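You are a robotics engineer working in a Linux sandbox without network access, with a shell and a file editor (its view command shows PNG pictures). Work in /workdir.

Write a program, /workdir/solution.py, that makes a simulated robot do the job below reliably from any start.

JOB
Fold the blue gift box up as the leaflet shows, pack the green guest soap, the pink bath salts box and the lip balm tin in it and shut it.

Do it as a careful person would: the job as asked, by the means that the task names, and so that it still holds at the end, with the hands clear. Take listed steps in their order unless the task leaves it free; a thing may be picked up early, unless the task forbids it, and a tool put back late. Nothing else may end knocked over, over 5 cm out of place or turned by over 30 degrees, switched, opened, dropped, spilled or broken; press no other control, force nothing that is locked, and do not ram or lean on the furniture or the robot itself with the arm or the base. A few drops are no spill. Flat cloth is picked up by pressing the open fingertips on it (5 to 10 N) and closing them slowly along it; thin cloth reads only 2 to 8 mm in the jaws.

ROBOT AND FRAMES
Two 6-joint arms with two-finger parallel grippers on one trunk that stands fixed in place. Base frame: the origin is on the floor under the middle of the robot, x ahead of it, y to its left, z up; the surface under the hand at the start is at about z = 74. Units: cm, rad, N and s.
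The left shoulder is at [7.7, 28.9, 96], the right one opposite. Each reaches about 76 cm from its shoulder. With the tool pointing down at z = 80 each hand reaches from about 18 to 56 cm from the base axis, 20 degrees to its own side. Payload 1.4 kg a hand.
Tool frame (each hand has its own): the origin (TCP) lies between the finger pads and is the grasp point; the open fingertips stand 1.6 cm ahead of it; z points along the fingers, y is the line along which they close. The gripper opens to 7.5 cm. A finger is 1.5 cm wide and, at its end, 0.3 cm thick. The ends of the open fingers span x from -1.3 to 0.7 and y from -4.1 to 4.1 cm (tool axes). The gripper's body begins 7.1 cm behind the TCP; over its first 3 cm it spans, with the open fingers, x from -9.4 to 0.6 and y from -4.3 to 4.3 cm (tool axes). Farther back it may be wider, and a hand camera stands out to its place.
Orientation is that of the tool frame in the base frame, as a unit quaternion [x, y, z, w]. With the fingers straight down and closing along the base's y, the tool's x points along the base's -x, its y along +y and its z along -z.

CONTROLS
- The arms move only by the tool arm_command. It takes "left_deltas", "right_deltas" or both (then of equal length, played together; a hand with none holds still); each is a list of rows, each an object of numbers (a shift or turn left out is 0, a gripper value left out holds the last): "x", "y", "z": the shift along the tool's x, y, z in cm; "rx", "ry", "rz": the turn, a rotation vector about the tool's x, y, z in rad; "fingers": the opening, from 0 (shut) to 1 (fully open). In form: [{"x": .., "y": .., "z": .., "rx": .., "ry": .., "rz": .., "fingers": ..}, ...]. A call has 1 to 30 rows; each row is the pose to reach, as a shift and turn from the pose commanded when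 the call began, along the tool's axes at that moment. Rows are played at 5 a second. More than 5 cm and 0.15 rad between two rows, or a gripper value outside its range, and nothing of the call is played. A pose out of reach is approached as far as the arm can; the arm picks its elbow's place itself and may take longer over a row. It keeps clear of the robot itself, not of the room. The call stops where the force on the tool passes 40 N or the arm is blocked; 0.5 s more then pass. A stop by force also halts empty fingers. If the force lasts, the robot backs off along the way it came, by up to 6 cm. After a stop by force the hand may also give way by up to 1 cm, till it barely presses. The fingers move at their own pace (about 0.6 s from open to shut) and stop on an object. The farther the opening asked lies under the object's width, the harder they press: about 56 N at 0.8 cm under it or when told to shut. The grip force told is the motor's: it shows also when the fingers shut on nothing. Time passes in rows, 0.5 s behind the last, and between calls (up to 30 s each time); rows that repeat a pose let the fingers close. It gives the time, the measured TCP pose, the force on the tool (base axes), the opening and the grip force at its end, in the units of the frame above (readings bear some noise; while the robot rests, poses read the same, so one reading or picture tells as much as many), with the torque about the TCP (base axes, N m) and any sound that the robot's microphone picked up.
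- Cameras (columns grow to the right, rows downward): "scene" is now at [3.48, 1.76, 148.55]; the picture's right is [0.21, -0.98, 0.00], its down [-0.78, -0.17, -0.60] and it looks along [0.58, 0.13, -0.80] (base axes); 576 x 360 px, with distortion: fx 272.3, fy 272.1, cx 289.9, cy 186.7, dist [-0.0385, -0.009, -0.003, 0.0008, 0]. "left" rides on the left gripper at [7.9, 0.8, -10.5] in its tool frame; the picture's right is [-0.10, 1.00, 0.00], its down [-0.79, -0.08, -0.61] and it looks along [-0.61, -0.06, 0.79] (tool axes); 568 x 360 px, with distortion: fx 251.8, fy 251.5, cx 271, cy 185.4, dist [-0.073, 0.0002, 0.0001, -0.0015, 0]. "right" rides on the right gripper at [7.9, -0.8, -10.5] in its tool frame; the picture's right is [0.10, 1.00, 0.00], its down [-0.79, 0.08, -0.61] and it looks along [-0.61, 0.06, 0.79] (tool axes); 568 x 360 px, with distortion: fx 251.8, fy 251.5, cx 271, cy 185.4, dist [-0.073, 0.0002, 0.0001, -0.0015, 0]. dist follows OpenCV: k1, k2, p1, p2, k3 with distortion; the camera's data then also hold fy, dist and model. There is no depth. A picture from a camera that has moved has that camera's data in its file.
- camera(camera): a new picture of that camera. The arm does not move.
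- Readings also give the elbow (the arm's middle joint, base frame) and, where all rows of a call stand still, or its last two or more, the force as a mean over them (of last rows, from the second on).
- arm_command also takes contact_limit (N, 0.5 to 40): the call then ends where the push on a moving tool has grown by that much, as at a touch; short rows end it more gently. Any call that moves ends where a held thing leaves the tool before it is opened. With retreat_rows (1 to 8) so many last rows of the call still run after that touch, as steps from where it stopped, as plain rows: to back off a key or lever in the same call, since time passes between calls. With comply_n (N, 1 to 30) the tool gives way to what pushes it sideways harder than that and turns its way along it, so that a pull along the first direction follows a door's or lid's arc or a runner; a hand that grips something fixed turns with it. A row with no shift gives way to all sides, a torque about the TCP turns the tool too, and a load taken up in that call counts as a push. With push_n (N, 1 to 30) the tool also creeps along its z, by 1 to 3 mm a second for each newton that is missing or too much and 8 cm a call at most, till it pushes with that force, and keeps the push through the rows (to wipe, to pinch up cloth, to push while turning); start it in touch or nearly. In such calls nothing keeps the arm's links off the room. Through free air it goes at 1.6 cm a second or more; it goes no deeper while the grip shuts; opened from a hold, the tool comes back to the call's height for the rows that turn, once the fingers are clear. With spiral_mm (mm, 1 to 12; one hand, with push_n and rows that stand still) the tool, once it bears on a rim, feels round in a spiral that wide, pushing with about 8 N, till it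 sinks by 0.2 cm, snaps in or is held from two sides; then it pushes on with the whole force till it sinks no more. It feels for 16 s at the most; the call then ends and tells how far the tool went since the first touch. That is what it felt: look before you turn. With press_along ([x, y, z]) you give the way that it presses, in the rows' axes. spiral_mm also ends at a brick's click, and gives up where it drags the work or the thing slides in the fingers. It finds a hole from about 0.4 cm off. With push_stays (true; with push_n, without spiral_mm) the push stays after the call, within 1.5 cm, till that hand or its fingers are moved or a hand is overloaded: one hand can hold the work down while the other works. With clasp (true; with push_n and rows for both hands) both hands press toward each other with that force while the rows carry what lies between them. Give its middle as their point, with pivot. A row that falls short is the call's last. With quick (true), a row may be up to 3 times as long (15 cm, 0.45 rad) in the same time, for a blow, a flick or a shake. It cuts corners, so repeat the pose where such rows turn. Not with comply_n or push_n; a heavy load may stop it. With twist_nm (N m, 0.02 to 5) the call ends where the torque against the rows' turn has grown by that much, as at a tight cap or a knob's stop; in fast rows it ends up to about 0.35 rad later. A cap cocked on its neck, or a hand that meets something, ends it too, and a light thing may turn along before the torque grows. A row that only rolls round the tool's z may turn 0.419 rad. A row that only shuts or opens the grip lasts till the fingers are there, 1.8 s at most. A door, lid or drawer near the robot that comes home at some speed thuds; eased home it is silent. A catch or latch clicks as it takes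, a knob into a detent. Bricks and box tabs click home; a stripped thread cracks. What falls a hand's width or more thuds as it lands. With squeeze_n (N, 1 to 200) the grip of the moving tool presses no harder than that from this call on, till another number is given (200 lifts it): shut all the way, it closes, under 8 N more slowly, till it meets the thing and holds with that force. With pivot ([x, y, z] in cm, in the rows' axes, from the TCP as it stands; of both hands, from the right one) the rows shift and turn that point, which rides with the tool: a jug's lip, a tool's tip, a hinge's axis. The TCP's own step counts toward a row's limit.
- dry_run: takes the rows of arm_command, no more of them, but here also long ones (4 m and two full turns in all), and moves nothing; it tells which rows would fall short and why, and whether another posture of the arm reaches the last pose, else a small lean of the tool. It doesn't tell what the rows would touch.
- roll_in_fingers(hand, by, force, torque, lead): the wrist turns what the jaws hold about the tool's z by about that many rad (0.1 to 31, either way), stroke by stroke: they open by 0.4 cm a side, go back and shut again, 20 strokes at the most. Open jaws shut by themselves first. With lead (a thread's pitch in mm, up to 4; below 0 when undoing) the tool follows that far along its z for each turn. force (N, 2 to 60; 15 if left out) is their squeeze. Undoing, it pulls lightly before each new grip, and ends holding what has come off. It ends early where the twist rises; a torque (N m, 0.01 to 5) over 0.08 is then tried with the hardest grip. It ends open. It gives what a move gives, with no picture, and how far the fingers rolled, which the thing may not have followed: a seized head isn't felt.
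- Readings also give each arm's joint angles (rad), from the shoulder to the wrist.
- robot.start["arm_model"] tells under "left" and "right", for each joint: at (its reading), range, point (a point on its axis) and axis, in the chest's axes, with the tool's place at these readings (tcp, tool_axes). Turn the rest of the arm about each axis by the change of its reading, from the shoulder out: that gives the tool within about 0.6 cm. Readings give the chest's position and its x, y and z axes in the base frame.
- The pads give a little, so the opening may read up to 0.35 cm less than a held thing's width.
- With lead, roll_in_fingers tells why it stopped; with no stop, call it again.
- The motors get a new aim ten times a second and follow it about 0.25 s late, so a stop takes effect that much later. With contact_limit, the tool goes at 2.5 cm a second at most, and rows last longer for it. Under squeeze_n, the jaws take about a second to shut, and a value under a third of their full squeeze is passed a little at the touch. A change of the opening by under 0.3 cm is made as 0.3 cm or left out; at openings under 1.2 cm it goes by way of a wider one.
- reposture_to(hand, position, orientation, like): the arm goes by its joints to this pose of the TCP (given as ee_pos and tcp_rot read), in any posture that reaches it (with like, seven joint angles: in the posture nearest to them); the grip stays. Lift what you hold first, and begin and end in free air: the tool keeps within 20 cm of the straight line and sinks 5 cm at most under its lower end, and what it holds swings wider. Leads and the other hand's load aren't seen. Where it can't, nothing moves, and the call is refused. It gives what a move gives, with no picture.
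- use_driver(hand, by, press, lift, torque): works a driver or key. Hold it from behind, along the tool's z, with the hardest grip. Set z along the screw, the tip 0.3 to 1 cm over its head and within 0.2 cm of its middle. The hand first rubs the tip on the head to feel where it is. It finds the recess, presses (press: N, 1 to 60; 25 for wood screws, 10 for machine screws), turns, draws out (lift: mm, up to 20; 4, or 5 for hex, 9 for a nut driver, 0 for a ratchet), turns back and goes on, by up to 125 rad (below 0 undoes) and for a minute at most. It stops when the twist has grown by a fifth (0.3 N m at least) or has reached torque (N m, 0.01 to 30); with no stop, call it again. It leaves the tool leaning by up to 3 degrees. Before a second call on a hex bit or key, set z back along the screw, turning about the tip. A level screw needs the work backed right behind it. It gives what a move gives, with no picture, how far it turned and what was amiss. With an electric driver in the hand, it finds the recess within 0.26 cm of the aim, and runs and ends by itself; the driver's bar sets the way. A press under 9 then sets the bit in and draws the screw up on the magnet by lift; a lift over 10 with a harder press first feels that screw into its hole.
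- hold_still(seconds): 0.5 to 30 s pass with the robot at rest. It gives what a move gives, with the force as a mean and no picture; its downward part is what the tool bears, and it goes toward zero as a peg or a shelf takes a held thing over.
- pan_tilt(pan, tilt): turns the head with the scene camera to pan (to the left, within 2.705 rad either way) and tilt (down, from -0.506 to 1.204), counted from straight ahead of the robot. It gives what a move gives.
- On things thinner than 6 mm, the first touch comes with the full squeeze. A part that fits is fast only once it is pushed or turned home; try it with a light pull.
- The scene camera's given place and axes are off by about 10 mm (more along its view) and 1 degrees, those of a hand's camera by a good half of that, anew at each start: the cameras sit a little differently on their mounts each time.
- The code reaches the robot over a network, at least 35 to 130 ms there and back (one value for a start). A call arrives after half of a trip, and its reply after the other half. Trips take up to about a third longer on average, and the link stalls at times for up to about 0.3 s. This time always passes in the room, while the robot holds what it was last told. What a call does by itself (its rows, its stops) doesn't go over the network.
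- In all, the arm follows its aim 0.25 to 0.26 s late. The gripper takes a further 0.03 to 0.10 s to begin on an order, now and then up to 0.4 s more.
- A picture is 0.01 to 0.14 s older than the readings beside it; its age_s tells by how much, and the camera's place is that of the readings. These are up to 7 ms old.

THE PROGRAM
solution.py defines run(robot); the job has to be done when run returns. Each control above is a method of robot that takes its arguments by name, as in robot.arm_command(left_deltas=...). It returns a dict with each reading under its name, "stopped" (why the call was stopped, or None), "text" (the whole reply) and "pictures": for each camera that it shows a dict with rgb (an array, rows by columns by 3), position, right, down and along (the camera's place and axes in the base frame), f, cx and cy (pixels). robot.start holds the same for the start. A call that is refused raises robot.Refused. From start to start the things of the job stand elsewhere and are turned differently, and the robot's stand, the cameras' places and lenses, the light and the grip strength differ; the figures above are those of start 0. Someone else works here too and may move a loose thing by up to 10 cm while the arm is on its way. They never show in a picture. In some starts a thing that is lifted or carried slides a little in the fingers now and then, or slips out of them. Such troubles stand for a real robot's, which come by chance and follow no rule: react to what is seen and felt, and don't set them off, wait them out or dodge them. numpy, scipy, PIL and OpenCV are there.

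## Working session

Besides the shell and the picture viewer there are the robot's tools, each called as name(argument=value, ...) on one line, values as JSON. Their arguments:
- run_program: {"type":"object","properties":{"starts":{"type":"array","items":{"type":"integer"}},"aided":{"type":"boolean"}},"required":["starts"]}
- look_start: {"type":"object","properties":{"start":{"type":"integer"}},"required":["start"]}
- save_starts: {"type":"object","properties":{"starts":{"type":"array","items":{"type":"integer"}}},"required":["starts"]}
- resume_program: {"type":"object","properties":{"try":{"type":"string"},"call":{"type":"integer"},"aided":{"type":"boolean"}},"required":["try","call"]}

Start 0 reads:
time_s: 0.0
left_ee_pos: [31.6, 11.24, 95.27]
left_tcp_rot: [0.0, 1.0, 0.002, 0.002]
left_wrist_force: [-0.2, 1.1, 0.9]
left_ft_torque: [0.0, 0.04, 0.02]
left_finger_gap: 7.5
left_gripper_force: 0.1
left_joint angles: [0.56, 0.316, 0.0, 1.566, 1.258, 1.576, 0.562]
left_elbow: [14.6, 24.6, 121.1]
right_ee_pos: [35.18, -18.0, 95.26]
right_tcp_rot: [0.001, 1.0, 0.003, 0.0]
right_wrist_force: [-0.3, 0.0, 0.7]
right_ft_torque: [-0.02, 0.0, -0.01]
right_finger_gap: 7.5
right_gripper_force: 0.0
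right_joint angles: [0.34, 0.325, 0.0, 1.555, 1.26, 1.566, 0.342]
right_elbow: [15.8, -26.49, 121.02]
chest position: [-0.01, 0.0, 96.01]
chest axes: [[1.0, -0.0002, 0.0], [0.0002, 1.0, 0.0], [0.0, 0.0, 1.0]]
head pan, tilt: [0.215, 0.932]
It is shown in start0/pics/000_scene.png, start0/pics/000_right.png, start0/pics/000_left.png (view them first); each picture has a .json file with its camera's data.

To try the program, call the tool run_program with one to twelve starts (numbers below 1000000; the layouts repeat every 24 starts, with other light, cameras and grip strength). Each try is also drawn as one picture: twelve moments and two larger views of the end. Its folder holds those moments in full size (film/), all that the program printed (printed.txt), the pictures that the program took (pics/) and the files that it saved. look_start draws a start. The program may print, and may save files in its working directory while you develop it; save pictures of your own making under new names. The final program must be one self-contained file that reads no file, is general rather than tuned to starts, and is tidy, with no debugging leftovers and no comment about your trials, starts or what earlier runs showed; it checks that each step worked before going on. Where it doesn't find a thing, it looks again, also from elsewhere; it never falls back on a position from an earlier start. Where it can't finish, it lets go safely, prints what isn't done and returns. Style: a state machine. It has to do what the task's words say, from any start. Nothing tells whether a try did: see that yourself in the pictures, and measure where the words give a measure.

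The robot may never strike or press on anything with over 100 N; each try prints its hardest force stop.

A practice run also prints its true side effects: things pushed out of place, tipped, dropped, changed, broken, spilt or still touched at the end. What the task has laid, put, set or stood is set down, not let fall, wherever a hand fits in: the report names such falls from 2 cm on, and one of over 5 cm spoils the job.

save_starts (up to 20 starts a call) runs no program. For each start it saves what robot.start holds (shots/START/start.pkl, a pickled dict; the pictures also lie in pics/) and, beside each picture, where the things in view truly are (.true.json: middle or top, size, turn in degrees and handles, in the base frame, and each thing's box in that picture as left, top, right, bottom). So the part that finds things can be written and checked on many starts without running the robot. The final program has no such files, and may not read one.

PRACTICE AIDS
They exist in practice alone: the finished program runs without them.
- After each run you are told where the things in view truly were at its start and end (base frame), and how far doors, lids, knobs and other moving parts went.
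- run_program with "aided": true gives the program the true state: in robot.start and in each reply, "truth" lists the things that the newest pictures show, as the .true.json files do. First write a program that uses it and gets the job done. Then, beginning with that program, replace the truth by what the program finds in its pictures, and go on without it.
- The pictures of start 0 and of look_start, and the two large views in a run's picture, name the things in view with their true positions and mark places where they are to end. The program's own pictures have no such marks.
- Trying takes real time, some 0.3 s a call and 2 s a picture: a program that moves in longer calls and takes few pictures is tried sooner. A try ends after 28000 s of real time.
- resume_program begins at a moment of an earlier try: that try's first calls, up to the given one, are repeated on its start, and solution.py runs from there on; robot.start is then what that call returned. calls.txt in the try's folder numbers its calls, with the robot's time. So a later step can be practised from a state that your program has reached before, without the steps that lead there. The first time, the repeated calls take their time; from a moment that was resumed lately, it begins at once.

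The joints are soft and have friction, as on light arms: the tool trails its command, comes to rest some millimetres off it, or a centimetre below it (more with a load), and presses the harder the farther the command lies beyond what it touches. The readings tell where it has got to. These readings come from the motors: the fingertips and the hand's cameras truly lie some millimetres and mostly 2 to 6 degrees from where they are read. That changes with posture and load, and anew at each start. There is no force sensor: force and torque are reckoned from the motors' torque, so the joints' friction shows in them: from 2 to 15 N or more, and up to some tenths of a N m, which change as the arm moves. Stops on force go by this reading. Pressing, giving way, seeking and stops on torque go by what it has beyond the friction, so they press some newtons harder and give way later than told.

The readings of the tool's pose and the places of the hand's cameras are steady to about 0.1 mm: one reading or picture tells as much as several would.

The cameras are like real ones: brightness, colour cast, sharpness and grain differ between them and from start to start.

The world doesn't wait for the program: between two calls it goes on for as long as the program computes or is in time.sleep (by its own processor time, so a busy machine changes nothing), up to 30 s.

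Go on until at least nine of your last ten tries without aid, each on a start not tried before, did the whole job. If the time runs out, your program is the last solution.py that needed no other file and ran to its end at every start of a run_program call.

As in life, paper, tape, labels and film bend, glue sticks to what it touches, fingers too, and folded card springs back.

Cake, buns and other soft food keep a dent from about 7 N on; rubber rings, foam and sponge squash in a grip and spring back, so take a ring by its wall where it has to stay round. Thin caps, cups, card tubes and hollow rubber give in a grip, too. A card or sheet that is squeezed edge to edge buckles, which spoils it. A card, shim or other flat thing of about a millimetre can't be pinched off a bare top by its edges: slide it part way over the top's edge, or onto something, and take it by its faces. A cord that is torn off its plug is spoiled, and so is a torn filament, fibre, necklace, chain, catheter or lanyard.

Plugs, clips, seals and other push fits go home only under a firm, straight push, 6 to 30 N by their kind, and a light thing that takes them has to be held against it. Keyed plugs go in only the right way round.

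```bash
cd /workdir; ls -laR . | head -50; cat start0/pics/*.json; nproc; free -g; python3 -V
```

```text
.:
total 16
drwxr-xr-x  4 agent agent 4096 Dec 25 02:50 .
drwxr-xr-x 22 root  root  4096 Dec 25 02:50 ..
drwxr-xr-x  2 agent agent 4096 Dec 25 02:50 pics
drwxr-xr-x  3 agent agent 4096 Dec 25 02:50 start0

./pics:
total 8
drwxr-xr-x 2 agent agent 4096 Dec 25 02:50 .
drwxr-xr-x 4 agent agent 4096 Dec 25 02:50 ..

./start0:
total 12
drwxr-xr-x 3 agent agent 4096 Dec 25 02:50 .
drwxr-xr-x 4 agent agent 4096 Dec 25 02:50 ..
drwxr-xr-x 2 agent agent 4096 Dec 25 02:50 pics

./start0/pics:
total 768
drwxr-xr-x 2 agent agent   4096 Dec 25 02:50 .
drwxr-xr-x 3 agent agent   4096 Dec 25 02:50 ..
-rw-r--r-- 1 agent agent    274 Jan  1  1970 000_left.json
-rw-r--r-- 1 agent agent 246349 Jan  1  1970 000_left.png
-rw-r--r-- 1 agent agent    274 Jan  1  1970 000_right.json
-rw-r--r-- 1 agent agent 244991 Jan  1  1970 000_right.png
-rw-r--r-- 1 agent agent    270 Jan  1  1970 000_scene.json
-rw-r--r-- 1 agent agent 266295 Jan  1  1970 000_scene.png
{"position": [23.72, 11.88, 105.66], "right": [0.0968, 0.9953, 0.0018], "down": [0.7849, -0.0775, 0.6148], "along": [0.6119, -0.058, -0.7887], "f": 251.8, "cx": 271.0, "cy": 185.4, "fy": 251.5, "dist": [-0.073, 0.0002, 0.0001, -0.0015, 0], "model": "radial", "age_s": 0.039}{"position": [27.29, -18.83, 105.88], "right": [-0.0968, 0.9953, 0.0038], "down": [0.7866, 0.0741, 0.613], "along": [0.6099, 0.0624, -0.7901], "f": 251.8, "cx": 271.0, "cy": 185.4, "fy": 251.5, "dist": [-0.073, 0.0002, 0.0001, -0.0015, 0], "model": "radial", "age_s": 0.039}{"position": [3.48, 1.76, 148.55], "right": [0.2132, -0.977, 0.0], "down": [-0.7847, -0.1712, -0.5958], "along": [0.5821, 0.127, -0.8031], "f": 272.3, "cx": 289.9, "cy": 186.7, "fy": 272.1, "dist":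 [-0.0385, -0.009, -0.003, 0.0008, 0], "model": "radial", "age_s": 0.035}2
               total        used        free      shared  buff/cache   available
Mem:               3           0           3           0           0           3
Swap:              0           0           0
Python 3.13.15
```

View /workdir/start0/pics/000_scene.png

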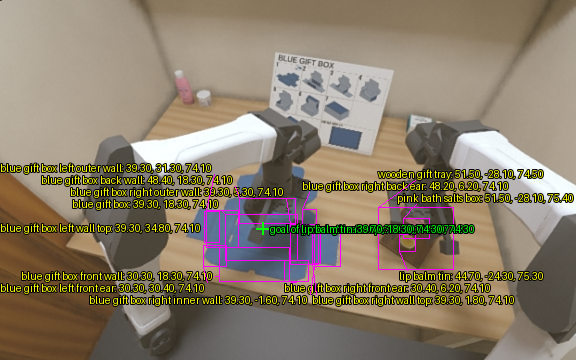

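View /workdir/start0/pics/000_left.png

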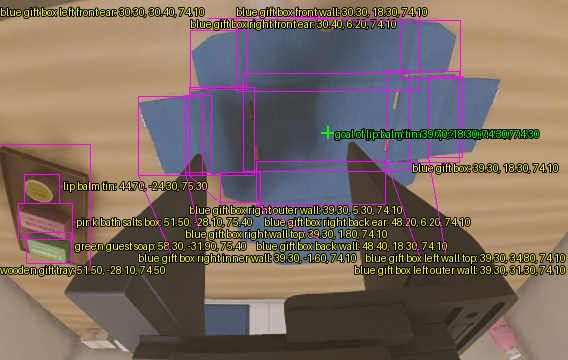

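View /workdir/start0/pics/000_right.png

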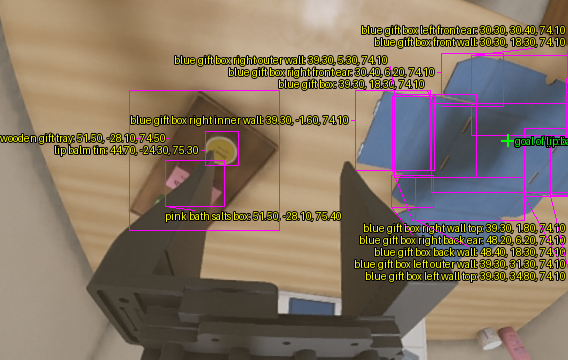

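save_starts(starts=[0,1,2,3,4,5,6,7,8,9,10,11,12,13,14,15,16,17,18,19])

```text
shots/0: start.pkl, pics/000_scene.true.json, pics/000_right.true.json, pics/000_left.true.json
shots/1: start.pkl, pics/000_scene.true.json, pics/000_right.true.json, pics/000_left.true.json
shots/2: start.pkl, pics/000_scene.true.json, pics/000_right.true.json, pics/000_left.true.json
shots/3: start.pkl, pics/000_scene.true.json, pics/000_right.true.json, pics/000_left.true.json
shots/4: start.pkl, pics/000_scene.true.json, pics/000_right.true.json, pics/000_left.true.json
shots/5: start.pkl, pics/000_scene.true.json, pics/000_right.true.json, pics/000_left.true.json
shots/6: start.pkl, pics/000_scene.true.json, pics/000_right.true.json, pics/000_left.true.json
shots/7: start.pkl, pics/000_scene.true.json, pics/000_right.true.json, pics/000_left.true.json
shots/8: start.pkl, pics/000_scene.true.json, pics/000_right.true.json, pics/000_left.true.json
shots/9: start.pkl, pics/000_scene.true.json, pics/000_right.true.json, pics/000_left.true.json
shots/10: start.pkl, pics/000_scene.true.json, pics/000_right.true.json, pics/000_left.true.json
shots/11: start.pkl, pics/000_scene.true.json, pics/000_right.true.json, pics/000_left.true.json
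shots/12: start.pkl, pics/000_scene.true.json, pics/000_right.true.json, pics/000_left.true.json
shots/13: start.pkl, pics/000_scene.true.json, pics/000_right.true.json, pics/000_left.true.json
shots/14: start.pkl, pics/000_scene.true.json, pics/000_right.true.json, pics/000_left.true.json
shots/15: start.pkl, pics/000_scene.true.json, pics/000_right.true.json, pics/000_left.true.json
shots/16: start.pkl, pics/000_scene.true.json, pics/000_right.true.json, pics/000_left.true.json
shots/17: start.pkl, pics/000_scene.true.json, pics/000_right.true.json, pics/000_left.true.json
shots/18: start.pkl, pics/000_scene.true.json, pics/000_right.true.json, pics/000_left.true.json
shots/19: start.pkl, pics/000_scene.true.json, pics/000_right.true.json, pics/000_left.true.json
```

look_start(start=1)

```text
time_s: 0.0
left_ee_pos: [30.89, 13.11, 100.54]
left_tcp_rot: [0.0, 1.0, 0.001, 0.003]
left_wrist_force: [0.1, -0.2, 0.6]
left_ft_torque: [0.01, 0.0, 0.0]
left_finger_gap: 7.49
left_gripper_force: 0.0
left_joint angles: [0.525, 0.253, 0.0, 1.436, 1.445, 1.576, 0.525]
left_elbow: [13.49, 25.7, 121.59]
right_ee_pos: [30.25, -14.16, 100.88]
right_tcp_rot: [0.0, 1.0, 0.003, -0.001]
right_wrist_force: [0.0, 0.0, 0.1]
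right_ft_torque: [-0.01, 0.0, 0.01]
right_finger_gap: 7.49
right_gripper_force: 0.0
right_joint angles: [0.503, 0.216, 0.0, 1.471, 1.454, 1.566, 0.503]
right_elbow: [12.7, -26.3, 121.8]
chest position: [0.01, 0.01, 96.0]
chest axes: [[1.0, -0.0002, 0.0], [0.0002, 1.0, 0.0], [0.0, 0.0, 1.0]]
head pan, tilt: [-0.031, 1.021]
pictures: runs/002_start1/pics/000_scene.png, runs/002_start1/pics/000_right.png, runs/002_start1/pics/000_left.png
```

```bash
cd /workdir; python3 -c "
import json
for c in ['scene']:
    d=json.load(open(f'shots/0/pics/000_{c}.true.json'))
    for t in (d if isinstance(d,list) else d.items()): print(t)
import pickle
s=pickle.load(open('shots/0/start.pkl','rb'))
for k,v in s.items():
    if k!='pictures': print(k,v)
print({k:(v if k!='rgb' else v.shape) for k,v in s['pictures']['scene'].items()})
"; ls shots/0 shots/0/pics; pip list 2>/dev/null
```

```text
('time_s', 0.0)
('things', [{'name': 'blue gift box', 'centre': [39.3, 18.3, 74.1], 'size': [19.6, 11.8, 0.3], 'yaw': -90.0, 'tilt': 0, 'foot_top_z': [74.0, 74.3], 'box': [225, 214, 297, 260]}, {'name': 'green guest soap', 'centre': [58.3, -31.9, 75.4], 'size': [7.0, 4.5, 2.0], 'yaw': -119.0, 'tilt': 0, 'foot_top_z': [74.4, 76.4]}, {'name': 'blue gift box inside', 'top': [39.7, 18.3, 74.3], 'size': [15.2, 9.1], 'yaw': -90.0}, {'name': 'pink bath salts box', 'centre': [51.5, -28.1, 75.4], 'size': [7.5, 4.0, 2.0], 'yaw': -119.0, 'tilt': 0, 'foot_top_z': [74.4, 76.4], 'box': [403, 218, 429, 238]}, {'name': 'lip balm tin', 'centre': [44.7, -24.3, 75.3], 'size': [4.3, 4.3, 1.9], 'yaw': -119.0, 'tilt': 0, 'foot_top_z': [74.4, 76.3], 'box': [399, 234, 415, 251]}, {'name': 'blue gift box right front ear', 'centre': [30.4, 6.2, 74.1], 'handles': [[30.8, 4.1, 74.1]], 'moves': 'turns', 'axis': [-1.0, 0.0, 0.0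], 'pivot': [30.2, 8.8, 74.1], 'now': -0.0, 'shut_open': [90.0, 0.0], 'box': [284, 260, 308, 281]}, {'name': 'blue gift box front wall', 'centre': [30.3, 18.3, 74.1], 'moves': 'turns', 'axis': [0.0, 1.0, 0.0], 'pivot': [33.4, 18.3, 74.1], 'now': 0.0, 'shut_open': [90.0, 0.0], 'box': [219, 247, 289, 281]}, {'name': 'blue gift box right outer wall', 'centre': [39.3, 5.3, 74.1], 'moves': 'turns', 'axis': [-1.0, 0.0, 0.0], 'pivot': [39.3, 8.5, 74.1], 'now': -0.0, 'shut_open': [90.0, 0.0], 'box': [290, 224, 318, 264]}, {'name': 'blue gift box right wall top', 'centre': [39.3, 1.8, 74.1], 'moves': 'turns', 'axis': [-1.0, 0.0, 0.0], 'pivot': [39.3, 2.2, 74.1], 'now': 0.0, 'shut_open': [90.0, 0.0], 'box': [312, 228, 320, 263]}, {'name': 'blue gift box right inner wall', 'centre': [39.3, -1.6, 74.1], 'handles': [[39.3, -3.9, 74.1]], 'moves': 'turns', 'axis': [-1.0, 0.0, 0.0], 'pivot': [39.3, 1.5, 74.1], 'now': 0.0, 'shut_open': [90.0, 0.0], 'box': [314, 228, 340, 266]}, {'name': 'blue gift box right back ear', 'centre': [48.2, 6.2, 74.1], 'handles': [[47.8, 4.2, 74.1]], 'moves': 'turns', 'axis': [-1.0, 0.0, 0.0], 'pivot': [48.4, 8.9, 74.1], 'now': 0.0, 'shut_open': [90.0, 0.0], 'box': [302, 209, 316, 226]}, {'name': 'blue gift box back wall', 'centre': [48.4, 18.3, 74.1], 'moves': 'turns', 'axis': [0.0, -1.0, 0.0], 'pivot': [45.2, 18.3, 74.1], 'now': -0.0, 'shut_open': [90.0, 0.0], 'box': [239, 198, 295, 223]}, {'name': 'wooden gift tray', 'centre': [51.5, -28.1, 74.5], 'size': [13.0, 25.0, 1.1], 'yaw': -119.0, 'tilt': 0, 'foot_top_z': [74.0, 75.1], 'box': [378, 207, 453, 269]}, {'name': 'blue gift box left front ear', 'centre': [30.3, 30.4, 74.1], 'handles': [[30.7, 32.5, 74.1]], 'moves': 'turns', 'axis': [1.0, 0.0, 0.0], 'pivot': [30.1, 27.8, 74.1], 'now': -0.0, 'shut_open': [90.0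, 0.0], 'box': [203, 245, 226, 266]}, {'name': 'blue gift box left outer wall', 'centre': [39.3, 31.3, 74.1], 'moves': 'turns', 'axis': [1.0, 0.0, 0.0], 'pivot': [39.3, 28.2, 74.1], 'now': -0.0, 'shut_open': [90.0, 0.0], 'box': [206, 210, 238, 247]}, {'name': 'blue gift box left wall top', 'centre': [39.3, 34.8, 74.1], 'moves': 'turns', 'axis': [1.0, 0.0, 0.0], 'pivot': [39.3, 34.5, 74.1], 'now': 0.0, 'shut_open': [90.0, 0.0], 'box': [204, 211, 219, 242]}])
stopped None
text time_s: 0.0
left_ee_pos: [31.6, 11.24, 95.27]
left_tcp_rot: [0.0, 1.0, 0.002, 0.002]
left_wrist_force: [-0.2, 1.1, 0.9]
left_ft_torque: [0.0, 0.04, 0.02]
left_finger_gap: 7.5
left_gripper_force: 0.1
left_joint angles: [0.56, 0.316, 0.0, 1.566, 1.258, 1.576, 0.562]
left_elbow: [14.6, 24.6, 121.1]
right_ee_pos: [35.18, -18.0, 95.26]
right_tcp_rot: [0.001, 1.0, 0.003, 0.0]
right_wrist_force: [-0.3, 0.0, 0.7]
right_ft_torque: [-0.02, 0.0, -0.01]
right_finger_gap: 7.5
right_gripper_force: 0.0
right_joint angles: [0.34, 0.325, 0.0, 1.555, 1.26, 1.566, 0.342]
right_elbow: [15.8, -26.49, 121.02]
chest position: [-0.01, 0.0, 96.01]
chest axes: [[1.0, -0.0002, 0.0], [0.0002, 1.0, 0.0], [0.0, 0.0, 1.0]]
head pan, tilt: [0.215, 0.932]
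time_s 0.0
left_ee_pos [31.6, 11.24, 95.27]
left_tcp_rot [0.0, 1.0, 0.002, 0.002]
left_wrist_force [-0.2, 1.1, 0.9]
left_ft_torque [0.0, 0.04, 0.02]
left_finger_gap 7.5
left_gripper_force 0.1
left_joint angles [0.56, 0.316, 0.0, 1.566, 1.258, 1.576, 0.562]
left_elbow [14.6, 24.6, 121.1]
right_ee_pos [35.18, -18.0, 95.26]
right_tcp_rot [0.001, 1.0, 0.003, 0.0]
right_wrist_force [-0.3, 0.0, 0.7]
right_ft_torque [-0.02, 0.0, -0.01]
right_finger_gap 7.5
right_gripper_force 0.0
right_joint angles [0.34, 0.325, 0.0, 1.555, 1.26, 1.566, 0.342]
right_elbow [15.8, -26.49, 121.02]
chest position [-0.01, 0.0, 96.01]
chest axes [[1.0, -0.0002, 0.0], [0.0002, 1.0, 0.0], [0.0, 0.0, 1.0]]
head pan, tilt [0.215, 0.932]
arm_model {'left': {'at': [0.56043, 0.31538, 0.0, 1.56626, 1.25873, 1.57516, 0.5613], 'range': [[-2.58309, 3.01942], [-1.53589, 2.05949], [0.0, 0.0], [0.03491, 3.05433], [-1.53589, 1.53589], [0.03491, 3.10669], [-2.05949, 2.05949]], 'point': [[6.0, 30.0, -4.09], [7.69, 28.93, 0.0], [7.69, 28.93, 0.0], [14.63, 24.58, 25.1], [35.94, 11.21, 23.32], [39.29, 9.1, 15.92], [35.96, 11.21, 12.39]], 'axis': [[0.0, 0.0, -1.0], [0.5316, 0.847, 0.0], [0.0, 0.0, 0.0], [0.5316, 0.847, 0.0], [0.5316, 0.847, 0.0], [0.847, -0.5316, 0.0011], [-0.0033, -0.0031, 1.0]], 'slides': [False, False, False, False, False, False, False], 'tcp': [31.6, 11.25, -0.73], 'tool_axes': [[-1.0, -0.0008, -0.0033], [-0.0008, 1.0, 0.0031], [0.0033, 0.0031, -1.0]]}, 'right': {'at': [0.34086, 0.32481, 0.0, 1.55491, 1.25943, 1.56573, 0.34191], 'range': [[-2.58309, 3.01942], [-1.53589, 2.05949], [0.0, 0.0], [0.03491, 3.05433], [-1.53589, 1.53589], [0.03491, 3.10669], [-2.05949, 2.05949]], 'point': [[6.0, -30.0, -4.09], [7.88, -29.33, 0.0], [7.88, -29.33, 0.0], [15.82, -26.51, 25.02], [39.54, -18.1, 23.29], [43.28, -16.77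, 15.9], [39.56, -18.07, 12.36]], 'axis': [[0.0, 0.0, 1.0], [-0.3344, 0.9424, 0.0], [0.0, 0.0, 0.0], [-0.3344, 0.9424, 0.0], [-0.3344, 0.9424, 0.0], [-0.9424, -0.3344, -0.0026], [0.0008, 0.0056, -1.0]], 'slides': [False, False, False, False, False, False, False], 'tcp': [35.17, -18.0, -0.74], 'tool_axes': [[-1.0, 0.001, -0.0008], [0.001, 1.0, 0.0056], [0.0008, 0.0056, -1.0]]}}
{'position': array([  3.48,   1.76, 148.55]), 'right': array([ 0.2132, -0.977 ,  0.    ]), 'down': array([-0.7847, -0.1712, -0.5958]), 'along': array([ 0.5821,  0.127 , -0.8031]), 'f': 272.3, 'cx': 289.9, 'cy': 186.7, 'fy': 272.1, 'dist': array([-0.0385, -0.009 , -0.003 ,  0.0008,  0.    ]), 'model': 'radial', 'age_s': 0.035, 'rgb': (360, 576, 3)}
shots/0:
pics
start.pkl

shots/0/pics:
000_left.json
000_left.png
000_left.true.json
000_right.json
000_right.png
000_right.true.json
000_scene.json
000_scene.png
000_scene.true.json
```

View /workdir/runs/002_start1/pics/000_scene.png

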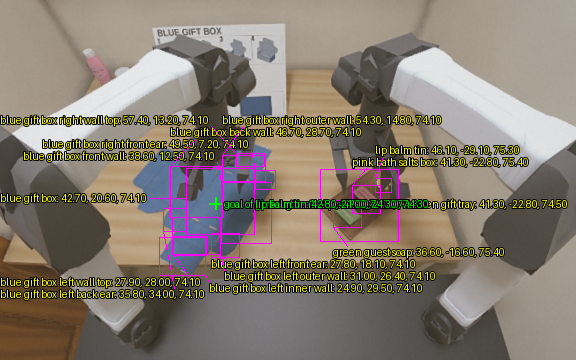

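```bash
cd /workdir; cat > tab.py <<'E'
import json,pickle,sys,glob
for s in range(24):
    T={}
    try:
        for c in ['scene','left','right']:
            for t in json.load(open(f'shots/{s}/pics/000_{c}.true.json'))['things']: T[t['name']]=t
    except FileNotFoundError: continue
    st=pickle.load(open(f'shots/{s}/start.pkl','rb'))
    print(s, st['left_ee_pos'], st['right_ee_pos'], st['head pan, tilt'])
    for n,t in T.items():
        if 'size' in t: print('    ',n,t.get('centre',t.get('top')),t['size'],t['yaw'])
    if s==0:
        for n,t in T.items(): print(t)
    print('    ',[n.replace('blue gift box ','') for n in T if 'size' not in T[n] and ('lid' in n or 'flap' in n or 'blue' not in n)])
E
python3 tab.py
```

```text
0 [31.6, 11.24, 95.27] [35.18, -18.0, 95.26] [0.215, 0.932]
     blue gift box [39.3, 18.3, 74.1] [19.6, 11.8, 0.3] -90.0
     green guest soap [58.3, -31.9, 75.4] [7.0, 4.5, 2.0] -119.0
     blue gift box inside [39.7, 18.3, 74.3] [15.2, 9.1] -90.0
     pink bath salts box [51.5, -28.1, 75.4] [7.5, 4.0, 2.0] -119.0
     lip balm tin [44.7, -24.3, 75.3] [4.3, 4.3, 1.9] -119.0
     wooden gift tray [51.5, -28.1, 74.5] [13.0, 25.0, 1.1] -119.0
{'name': 'blue gift box', 'centre': [39.3, 18.3, 74.1], 'size': [19.6, 11.8, 0.3], 'yaw': -90.0, 'tilt': 0, 'foot_top_z': [74.0, 74.3], 'box': [431, 103, 571, 192]}
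{'name': 'green guest soap', 'centre': [58.3, -31.9, 75.4], 'size': [7.0, 4.5, 2.0], 'yaw': -119.0, 'tilt': 0, 'foot_top_z': [74.4, 76.4]}
{'name': 'blue gift box inside', 'top': [39.7, 18.3, 74.3], 'size': [15.2, 9.1], 'yaw': -90.0}
{'name': 'pink bath salts box', 'centre': [51.5, -28.1, 75.4], 'size': [7.5, 4.0, 2.0], 'yaw': -119.0, 'tilt': 0, 'foot_top_z': [74.4, 76.4], 'box': [165, 160, 224, 206]}
{'name': 'lip balm tin', 'centre': [44.7, -24.3, 75.3], 'size': [4.3, 4.3, 1.9], 'yaw': -119.0, 'tilt': 0, 'foot_top_z': [74.4, 76.3], 'box': [205, 131, 238, 165]}
{'name': 'blue gift box right front ear', 'centre': [30.4, 6.2, 74.1], 'handles': [[30.8, 4.1, 74.1]], 'moves': 'turns', 'axis': [-1.0, 0.0, 0.0], 'pivot': [30.2, 8.8, 74.1], 'now': -0.0, 'shut_open': [90.0, 0.0], 'box': [441, 53, 503, 106]}
{'name': 'blue gift box front wall', 'centre': [30.3, 18.3, 74.1], 'moves': 'turns', 'axis': [0.0, 1.0, 0.0], 'pivot': [33.4, 18.3, 74.1], 'now': 0.0, 'shut_open': [90.0, 0.0], 'box': [471, 55, 593, 135]}
{'name': 'blue gift box right outer wall', 'centre': [39.3, 5.3, 74.1], 'moves': 'turns', 'axis': [-1.0, 0.0, 0.0], 'pivot': [39.3, 8.5, 74.1], 'now': -0.0, 'shut_open': [90.0, 0.0], 'box': [394, 94, 476, 177]}
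{'name': 'blue gift box right wall top', 'centre': [39.3, 1.8, 74.1], 'moves': 'turns', 'axis': [-1.0, 0.0, 0.0], 'pivot': [39.3, 2.2, 74.1], 'now': 0.0, 'shut_open': [90.0, 0.0], 'box': [392, 96, 434, 170]}
{'name': 'blue gift box right inner wall', 'centre': [39.3, -1.6, 74.1], 'handles': [[39.3, -3.9, 74.1]], 'moves': 'turns', 'axis': [-1.0, 0.0, 0.0], 'pivot': [39.3, 1.5, 74.1], 'now': 0.0, 'shut_open': [90.0, 0.0], 'box': [355, 90, 430, 170]}
{'name': 'blue gift box right back ear', 'centre': [48.2, 6.2, 74.1], 'handles': [[47.8, 4.2, 74.1]], 'moves': 'turns', 'axis': [-1.0, 0.0, 0.0], 'pivot': [48.4, 8.9, 74.1], 'now': 0.0, 'shut_open': [90.0, 0.0], 'box': [391, 175, 433, 207]}
{'name': 'blue gift box back wall', 'centre': [48.4, 18.3, 74.1], 'moves': 'turns', 'axis': [0.0, -1.0, 0.0], 'pivot': [45.2, 18.3, 74.1], 'now': -0.0, 'shut_open': [90.0, 0.0], 'box': [415, 177, 524, 220]}
{'name': 'wooden gift tray', 'centre': [51.5, -28.1, 74.5], 'size': [13.0, 25.0, 1.1], 'yaw': -119.0, 'tilt': 0, 'foot_top_z': [74.0, 75.1], 'box': [129, 90, 279, 230]}
{'name': 'blue gift box left front ear', 'centre': [30.3, 30.4, 74.1], 'handles': [[30.7, 32.5, 74.1]], 'moves': 'turns', 'axis': [1.0, 0.0, 0.0], 'pivot': [30.1, 27.8, 74.1], 'now': -0.0, 'shut_open': [90.0, 0.0], 'box': [566, 92, 603, 138]}
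{'name': 'blue gift box left outer wall', 'centre': [39.3, 31.3, 74.1], 'moves': 'turns', 'axis': [1.0, 0.0, 0.0], 'pivot': [39.3, 28.2, 74.1], 'now': -0.0, 'shut_open': [90.0, 0.0], 'box': [524, 128, 592, 196]}
{'name': 'blue gift box left wall top', 'centre': [39.3, 34.8, 74.1], 'moves': 'turns', 'axis': [1.0, 0.0, 0.0], 'pivot': [39.3, 34.5, 74.1], 'now': 0.0, 'shut_open': [90.0, 0.0], 'box': [550, 138, 592, 195]}
     []
1 [30.89, 13.11, 100.54] [30.25, -14.16, 100.88] [-0.031, 1.021]
     blue gift box [42.7, 20.6, 74.1] [19.6, 11.8, 0.3] -27.0
     green guest soap [36.6, -16.6, 75.4] [7.0, 4.5, 2.0] 37.0
     blue gift box inside [42.8, 21.0, 74.3] [15.2, 9.1] -27.0
     pink bath salts box [41.3, -22.8, 75.4] [7.5, 4.0, 2.0] 37.0
     lip balm tin [46.1, -29.1, 75.3] [4.3, 4.3, 1.9] 37.0
     wooden gift tray [41.3, -22.8, 74.5] [13.0, 25.0, 1.1] 37.0
     []
2 [30.5, 13.6, 95.28] [30.86, -12.48, 100.55] [0.061, 1.068]
     blue gift box [45.6, 24.0, 74.1] [19.6, 11.8, 0.3] -96.0
     green guest soap [37.9, -20.6, 75.4] [7.0, 4.5, 2.0] 137.0
     blue gift box inside [46.0, 24.0, 74.3] [15.2, 9.1] -96.0
     pink bath salts box [43.2, -14.9, 75.4] [7.5, 4.0, 2.0] 137.0
     lip balm tin [48.5, -9.2, 75.3] [4.3, 4.3, 1.9] 137.0
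     wooden gift tray [43.2, -14.9, 74.5] [13.0, 25.0, 1.1] 137.0
     []
3 [26.86, 5.4, 95.38] [27.88, -18.3, 102.79] [-0.129, 1.126]
     blue gift box [35.9, 9.7, 74.1] [19.6, 11.8, 0.3] -116.0
     green guest soap [28.0, -21.8, 75.4] [7.0, 4.5, 2.0] 62.0
     blue gift box inside [36.2, 9.5, 74.3] [15.2, 9.1] -116.0
     pink bath salts box [34.9, -25.5, 75.4] [7.5, 4.0, 2.0] 62.0
     lip balm tin [41.8, -29.2, 75.3] [4.3, 4.3, 1.9] 62.0
     wooden gift tray [34.9, -25.5, 74.5] [13.0, 25.0, 1.1] 62.0
     ['right lid wing']
4 [35.29, 17.56, 95.3] [30.85, -12.44, 95.24] [0.019, 1.045]
     blue gift box [44.3, 17.7, 74.1] [19.6, 11.8, 0.3] -63.0
     green guest soap [41.9, -27.6, 75.4] [7.0, 4.5, 2.0] 178.0
     blue gift box inside [44.7, 17.8, 74.3] [15.2, 9.1] -63.0
     pink bath salts box [42.1, -19.8, 75.4] [7.5, 4.0, 2.0] 178.0
     lip balm tin [42.3, -12.0, 75.3] [4.3, 4.3, 1.9] 178.0
     wooden gift tray [42.1, -19.8, 74.5] [13.0, 25.0, 1.1] 178.0
     []
5 [31.46, 10.91, 95.2] [31.27, -11.51, 99.68] [0.003, 0.958]
     blue gift box [45.1, 19.6, 74.1] [19.6, 11.8, 0.3] -75.0
     green guest soap [52.9, -21.3, 75.4] [7.0, 4.5, 2.0] -88.0
     blue gift box inside [45.5, 19.7, 74.3] [15.2, 9.1] -75.0
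     pink bath salts box [45.1, -21.6, 75.4] [7.5, 4.0, 2.0] -88.0
     lip balm tin [37.3, -21.9, 75.3] [4.3, 4.3, 1.9] -88.0
     wooden gift tray [45.1, -21.6, 74.5] [13.0, 25.0, 1.1] -88.0
     []
6 [27.18, 3.08, 95.37] [37.7, -25.08, 95.24] [-0.119, 1.0]
     blue gift box [46.0, 7.2, 74.1] [19.6, 11.8, 0.3] -99.0
     green guest soap [59.0, -20.7, 75.4] [7.0, 4.5, 2.0] -19.0
     blue gift box inside [46.4, 7.1, 74.3] [15.2, 9.1] -99.0
     pink bath salts box [56.5, -28.1, 75.4] [7.5, 4.0, 2.0] -19.0
     lip balm tin [54.0, -35.5, 75.3] [4.3, 4.3, 1.9] -19.0
     wooden gift tray [56.5, -28.1, 74.5] [13.0, 25.0, 1.1] -19.0
     []
7 [31.77, 10.17, 95.36] [35.04, -18.27, 95.23] [0.094, 0.991]
     blue gift box [52.4, 10.7, 74.1] [19.6, 11.8, 0.3] 11.0
     green guest soap [43.2, -24.3, 75.4] [7.0, 4.5, 2.0] 123.0
     blue gift box inside [52.4, 11.1, 74.3] [15.2, 9.1] 11.0
     pink bath salts box [49.7, -20.1, 75.4] [7.5, 4.0, 2.0] 123.0
     lip balm tin [56.3, -15.8, 75.3] [4.3, 4.3, 1.9] 123.0
     wooden gift tray [49.7, -20.1, 74.5] [13.0, 25.0, 1.1] 123.0
     ['left lid wing', 'lid', 'tuck flap']
8 [35.79, 22.27, 95.17] [25.42, -9.83, 100.41] [0.068, 1.007]
     blue gift box [44.2, 24.6, 74.1] [19.6, 11.8, 0.3] -98.0
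     green guest soap [57.3, -9.7, 75.4] [7.0, 4.5, 2.0] -19.0
     blue gift box inside [44.5, 24.6, 74.3] [15.2, 9.1] -98.0
     pink bath salts box [54.8, -17.1, 75.4] [7.5, 4.0, 2.0] -19.0
     lip balm tin [52.3, -24.5, 75.3] [4.3, 4.3, 1.9] -19.0
     []
9 [31.21, 11.57, 95.21] [35.44, -17.25, 95.18] [-0.216, 1.087]
     blue gift box [39.8, 12.2, 74.1] [19.6, 11.8, 0.3] -88.0
     green guest soap [39.4, -25.8, 75.4] [7.0, 4.5, 2.0] 126.0
     blue gift box inside [40.2, 12.2, 74.3] [15.2, 9.1] -88.0
     pink bath salts box [45.7, -21.2, 75.4] [7.5, 4.0, 2.0] 126.0
     lip balm tin [51.9, -16.6, 75.3] [4.3, 4.3, 1.9] 126.0
     wooden gift tray [45.7, -21.2, 74.5] [13.0, 25.0, 1.1] 126.0
     []
10 [26.76, 5.91, 95.33] [33.82, -20.26, 98.15] [-0.134, 1.201]
     blue gift box [38.5, 12.4, 74.1] [19.6, 11.8, 0.3] -54.0
     green guest soap [36.7, -23.1, 75.4] [7.0, 4.5, 2.0] 33.0
     blue gift box inside [38.8, 12.6, 74.3] [15.2, 9.1] -54.0
     pink bath salts box [40.9, -29.7, 75.4] [7.5, 4.0, 2.0] 33.0
     lip balm tin [45.2, -36.2, 75.3] [4.3, 4.3, 1.9] 33.0
     wooden gift tray [40.9, -29.7, 74.5] [13.0, 25.0, 1.1] 33.0
     []
11 [27.03, 3.87, 95.3] [28.82, -16.9, 99.12] [-0.079, 1.086]
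     blue gift box [38.6, 8.8, 74.1] [19.6, 11.8, 0.3] -94.0
     green guest soap [49.3, -19.1, 75.4] [7.0, 4.5, 2.0] -4.0
     blue gift box inside [39.0, 8.8, 74.3] [15.2, 9.1] -94.0
     pink bath salts box [48.8, -26.9, 75.4] [7.5, 4.0, 2.0] -4.0
     lip balm tin [48.2, -34.7, 75.3] [4.3, 4.3, 1.9] -4.0
     wooden gift tray [48.8, -26.9, 74.5] [13.0, 25.0, 1.1] -4.0
     []
12 [30.3, 13.99, 98.5] [26.33, -7.0, 100.6] [0.037, 1.098]
     blue gift box [40.3, 20.7, 74.2] [19.6, 11.8, 0.3] -130.0
     green guest soap [33.3, -19.7, 75.4] [7.0, 4.5, 2.0] 122.0
     blue gift box inside [40.6, 20.5, 74.3] [15.2, 9.1] -130.0
     pink bath salts box [40.0, -15.6, 75.4] [7.5, 4.0, 2.0] 122.0
     lip balm tin [46.6, -11.5, 75.3] [4.3, 4.3, 1.9] 122.0
     wooden gift tray [39.9, -15.6, 74.5] [13.0, 25.0, 1.1] 122.0
     ['right lid wing', 'lid']
13 [32.39, 8.52, 95.26] [29.87, -14.97, 100.11] [-0.237, 1.07]
     blue gift box [39.7, 14.2, 74.1] [19.6, 11.8, 0.3] -85.0
     green guest soap [52.8, -35.3, 75.4] [7.0, 4.5, 2.0] 173.0
     blue gift box inside [40.1, 14.3, 74.3] [15.2, 9.1] -85.0
     pink bath salts box [53.7, -27.6, 75.4] [7.5, 4.0, 2.0] 173.0
     lip balm tin [54.6, -19.8, 75.3] [4.3, 4.3, 1.9] 173.0
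     []
14 [25.68, 8.7, 100.17] [29.8, -14.96, 102.13] [0.012, 1.073]
     blue gift box [43.8, 13.8, 74.1] [19.6, 11.8, 0.3] -104.0
     green guest soap [62.3, -15.3, 75.4] [7.0, 4.5, 2.0] -35.0
     blue gift box inside [44.2, 13.7, 74.3] [15.2, 9.1] -104.0
     pink bath salts box [57.8, -21.7, 75.4] [7.5, 4.0, 2.0] -35.0
     lip balm tin [53.3, -28.1, 75.3] [4.3, 4.3, 1.9] -35.0
     wooden gift tray [57.8, -21.7, 74.5] [13.0, 25.0, 1.1] -35.0
     []
15 [26.67, 5.66, 95.42] [29.74, -15.17, 100.19] [-0.211, 0.962]
     blue gift box [52.9, 13.4, 74.1] [19.6, 11.8, 0.3] 108.0
     green guest soap [48.5, -14.8, 75.4] [7.0, 4.5, 2.0] 4.0
     blue gift box inside [52.5, 13.3, 74.3] [15.2, 9.1] 108.0
     pink bath salts box [49.0, -22.6, 75.4] [7.5, 4.0, 2.0] 4.0
     lip balm tin [49.6, -30.4, 75.3] [4.3, 4.3, 1.9] 4.0
     wooden gift tray [49.0, -22.6, 74.5] [13.0, 25.0, 1.1] 4.0
     ['tuck flap', 'lid', 'right lid wing', 'left lid wing']
16 [35.86, 16.65, 95.2] [31.69, -10.67, 95.16] [-0.035, 1.058]
     blue gift box [39.6, 23.4, 74.1] [19.6, 11.8, 0.3] -70.0
     green guest soap [47.0, -25.7, 75.4] [7.0, 4.5, 2.0] -144.0
     blue gift box inside [39.9, 23.5, 74.3] [15.2, 9.1] -70.0
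     pink bath salts box [42.4, -19.4, 75.4] [7.5, 4.0, 2.0] -144.0
     lip balm tin [37.8, -13.0, 75.3] [4.3, 4.3, 1.9] -144.0
     wooden gift tray [42.4, -19.4, 74.5] [13.0, 25.0, 1.1] -144.0
     []
17 [29.7, 15.1, 102.02] [31.52, -11.18, 98.74] [0.216, 0.977]
     blue gift box [48.8, 25.1, 74.1] [19.6, 11.8, 0.3] -100.0
     green guest soap [72.2, -23.3, 75.4] [7.0, 4.5, 2.0] -111.0
     blue gift box inside [49.2, 25.1, 74.3] [15.2, 9.1] -100.0
     pink bath salts box [64.9, -20.4, 75.4] [7.5, 4.0, 2.0] -111.0
     lip balm tin [57.6, -17.6, 75.3] [4.3, 4.3, 1.9] -111.0
     wooden gift tray [64.9, -20.4, 74.5] [13.0, 25.0, 1.1] -111.0
     []
18 [27.18, 3.39, 95.38] [30.55, -24.98, 95.33] [-0.14, 1.072]
     blue gift box [44.7, 11.4, 74.1] [19.6, 11.8, 0.3] -132.0
     green guest soap [37.9, -22.7, 75.4] [7.0, 4.5, 2.0] 48.0
     blue gift box inside [45.0, 11.2, 74.3] [15.2, 9.1] -132.0
     pink bath salts box [43.7, -27.9, 75.4] [7.5, 4.0, 2.0] 48.0
     lip balm tin [49.6, -33.0, 75.3] [4.3, 4.3, 1.9] 48.0
     wooden gift tray [43.7, -27.9, 74.5] [13.0, 25.0, 1.1] 48.0
     ['right lid wing', 'lid']
19 [30.31, 14.27, 101.33] [31.05, -12.35, 95.23] [-0.058, 0.984]
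     blue gift box [49.3, 20.6, 74.1] [19.6, 11.8, 0.3] -91.0
     green guest soap [61.4, -6.7, 75.4] [7.0, 4.5, 2.0] -2.0
     blue gift box inside [49.7, 20.6, 74.3] [15.2, 9.1] -91.0
     pink bath salts box [61.2, -14.5, 75.4] [7.5, 4.0, 2.0] -2.0
     lip balm tin [60.9, -22.3, 75.3] [4.3, 4.3, 1.9] -2.0
     wooden gift tray [61.2, -14.5, 74.5] [13.0, 25.0, 1.1] -2.0
     []
```

save_starts(starts=[20,21,22,23])

```text
shots/20: start.pkl, pics/000_scene.true.json, pics/000_right.true.json, pics/000_left.true.json
shots/21: start.pkl, pics/000_scene.true.json, pics/000_right.true.json, pics/000_left.true.json
shots/22: start.pkl, pics/000_scene.true.json, pics/000_right.true.json, pics/000_left.true.json
shots/23: start.pkl, pics/000_scene.true.json, pics/000_right.true.json, pics/000_left.true.json
```

```bash
cd /workdir; python3 tab.py | tail -32 | grep -v inside; cat > mont.py <<'E'
import sys,pickle,numpy as np
from PIL import Image,ImageDraw
for k in range(2):
    M=Image.new('RGB',(576*3,360*4))
    for i in range(12):
        s=k*12+i
        st=pickle.load(open(f'shots/{s}/start.pkl','rb'))
        im=Image.fromarray(st['pictures']['scene']['rgb']); ImageDraw.Draw(im).text((5,5),str(s),fill='red')
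        M.paste(im,(576*(i%3),360*(i//3)))
    M.save(f'/tmp/m{k}.png')
E
python3 mont.py; python3 - <<'E'
import json
T={}
for c in ['scene','left','right']:
    for t in json.load(open(f'/workdir/shots/15/pics/000_{c}.true.json'))['things']: T[t['name']]=t
for t in T.values(): print(t)
E
```

```text
20 [27.34, 1.41, 95.43] [28.47, -32.01, 95.32] [-0.276, 1.033]
     blue gift box [46.2, -3.7, 74.1] [19.6, 11.8, 0.3] 6.0
     green guest soap [41.3, -23.7, 75.4] [7.0, 4.5, 2.0] 10.0
     pink bath salts box [42.7, -31.3, 75.4] [7.5, 4.0, 2.0] 10.0
     lip balm tin [44.1, -39.0, 75.3] [4.3, 4.3, 1.9] 10.0
     wooden gift tray [42.7, -31.3, 74.5] [13.0, 25.0, 1.1] 10.0
     ['left lid wing', 'lid', 'tuck flap']
21 [27.08, 4.23, 95.24] [34.8, -36.85, 95.17] [-0.461, 1.087]
     blue gift box [38.9, -0.8, 74.1] [19.6, 11.8, 0.3] -86.0
     green guest soap [48.5, -37.6, 75.4] [7.0, 4.5, 2.0] 159.0
     pink bath salts box [51.3, -30.3, 75.4] [7.5, 4.0, 2.0] 159.0
     lip balm tin [54.2, -23.0, 75.3] [4.3, 4.3, 1.9] 159.0
     wooden gift tray [51.3, -30.3, 74.5] [13.0, 25.0, 1.1] 159.0
     []
22 [30.14, 14.33, 100.97] [32.07, -8.96, 95.16] [0.195, 1.072]
     blue gift box [45.1, 26.3, 74.1] [19.6, 11.8, 0.3] -83.0
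     green guest soap [53.8, -16.9, 75.4] [7.0, 4.5, 2.0] -71.0
     pink bath salts box [46.5, -19.5, 75.4] [7.5, 4.0, 2.0] -71.0
     lip balm tin [39.1, -22.1, 75.3] [4.3, 4.3, 1.9] -71.0
     wooden gift tray [46.5, -19.5, 74.5] [13.0, 25.0, 1.1] -71.0
     []
23 [26.71, 6.24, 101.11] [37.4, -19.21, 95.11] [0.093, 0.969]
     blue gift box [44.5, 14.3, 74.1] [19.6, 11.8, 0.3] -94.0
     green guest soap [49.6, -20.5, 75.4] [7.0, 4.5, 2.0] 75.0
     pink bath salts box [57.1, -22.5, 75.4] [7.5, 4.0, 2.0] 75.0
     lip balm tin [64.6, -24.5, 75.3] [4.3, 4.3, 1.9] 75.0
     wooden gift tray [57.1, -22.5, 74.5] [13.0, 25.0, 1.1] 75.0
     ['right lid wing']
{'name': 'blue gift box', 'centre': [52.9, 13.4, 74.1], 'size': [19.6, 11.8, 0.3], 'yaw': 108.0, 'tilt': 0, 'foot_top_z': [74.0, 74.3], 'box': [350, 158, 456, 219]}
{'name': 'green guest soap', 'centre': [48.5, -14.8, 75.4], 'size': [7.0, 4.5, 2.0], 'yaw': 4.0, 'tilt': 0, 'foot_top_z': [74.4, 76.4], 'box': [247, 160, 275, 196]}
{'name': 'blue gift box inside', 'top': [52.5, 13.3, 74.3], 'size': [15.2, 9.1], 'yaw': 108.0}
{'name': 'pink bath salts box', 'centre': [49.0, -22.6, 75.4], 'size': [7.5, 4.0, 2.0], 'yaw': 4.0, 'tilt': 0, 'foot_top_z': [74.4, 76.4], 'box': [206, 160, 231, 200]}
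{'name': 'lip balm tin', 'centre': [49.6, -30.4, 75.3], 'size': [4.3, 4.3, 1.9], 'yaw': 4.0, 'tilt': 0, 'foot_top_z': [74.4, 76.3], 'box': [160, 170, 185, 194]}
{'name': 'blue gift box tuck flap', 'centre': [27.7, 5.1, 74.1], 'handles': [[25.8, 4.4, 74.1]], 'moves': 'turns', 'axis': [-0.32, 0.95, 0.0], 'pivot': [30.4, 6.0, 74.1], 'now': -0.0, 'shut_open': [90.0, 0.0], 'box': [347, 17, 472, 97]}
{'name': 'blue gift box lid', 'centre': [35.8, 7.8, 74.1], 'moves': 'turns', 'axis': [-0.32, 0.95, 0.0], 'pivot': [41.3, 9.6, 74.1], 'now': -0.0, 'shut_open': [90.0, 0.0], 'box': [346, 57, 471, 158]}
{'name': 'blue gift box right lid wing', 'centre': [32.3, 18.2, 74.1], 'handles': [[30.4, 20.0, 74.1]], 'moves': 'turns', 'axis': [0.95, 0.32, 0.0], 'pivot': [33.3, 16.1, 74.1], 'now': 0.0, 'shut_open': [90.0, 0.0], 'box': [453, 66, 502, 132]}
{'name': 'blue gift box left lid wing', 'centre': [39.3, -2.7, 74.1], 'handles': [[38.8, -5.3, 74.1]], 'moves': 'turns', 'axis': [-0.95, -0.32, 0.0], 'pivot': [38.7, -0.4, 74.1], 'now': 0.0, 'shut_open': [90.0, 0.0], 'box': [315, 97, 355, 155]}
{'name': 'blue gift box back wall', 'centre': [44.3, 10.6, 74.1], 'moves': 'turns', 'axis': [-0.32, 0.95, 0.0], 'pivot': [47.3, 11.6, 74.1], 'now': -0.0, 'shut_open': [90.0, 0.0], 'box': [349, 128, 461, 184]}
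{'name': 'blue gift box right back ear', 'centre': [40.6, 22.1, 74.1], 'handles': [[40.3, 24.2, 74.1]], 'moves': 'turns', 'axis': [0.95, 0.32, 0.0], 'pivot': [41.2, 19.5, 74.1], 'now': 0.0, 'shut_open': [90.0, 0.0], 'box': [454, 128, 489, 159]}
{'name': 'blue gift box left back ear', 'centre': [48.2, -0.9, 74.1], 'handles': [[49.2, -2.7, 74.1]], 'moves': 'turns', 'axis': [-0.95, -0.32, 0.0], 'pivot': [47.2, 1.5, 74.1], 'now': 0.0, 'shut_open': [90.0, 0.0], 'box': [321, 158, 353, 189]}
{'name': 'wooden gift tray', 'centre': [49.0, -22.6, 74.5], 'size': [13.0, 25.0, 1.1], 'yaw': 4.0, 'tilt': 0, 'foot_top_z': [74.0, 75.1], 'box': [137, 142, 288, 206]}
{'name': 'blue gift box right outer wall', 'centre': [48.8, 25.8, 74.1], 'moves': 'turns', 'axis': [0.95, 0.32, 0.0], 'pivot': [49.8, 22.7, 74.1], 'now': -0.0, 'shut_open': [90.0, 0.0], 'box': [445, 151, 489, 204]}
{'name': 'blue gift box left outer wall', 'centre': [57.0, 1.1, 74.1], 'moves': 'turns', 'axis': [-0.95, -0.32, 0.0], 'pivot': [56.0, 4.1, 74.1], 'now': -0.0, 'shut_open': [90.0, 0.0], 'box': [317, 184, 352, 230]}
{'name': 'blue gift box right wall top', 'centre': [47.7, 29.1, 74.1], 'moves': 'turns', 'axis': [0.95, 0.32, 0.0], 'pivot': [47.8, 28.7, 74.1], 'now': 0.0, 'shut_open': [90.0, 0.0], 'box': [475, 152, 491, 196]}
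```

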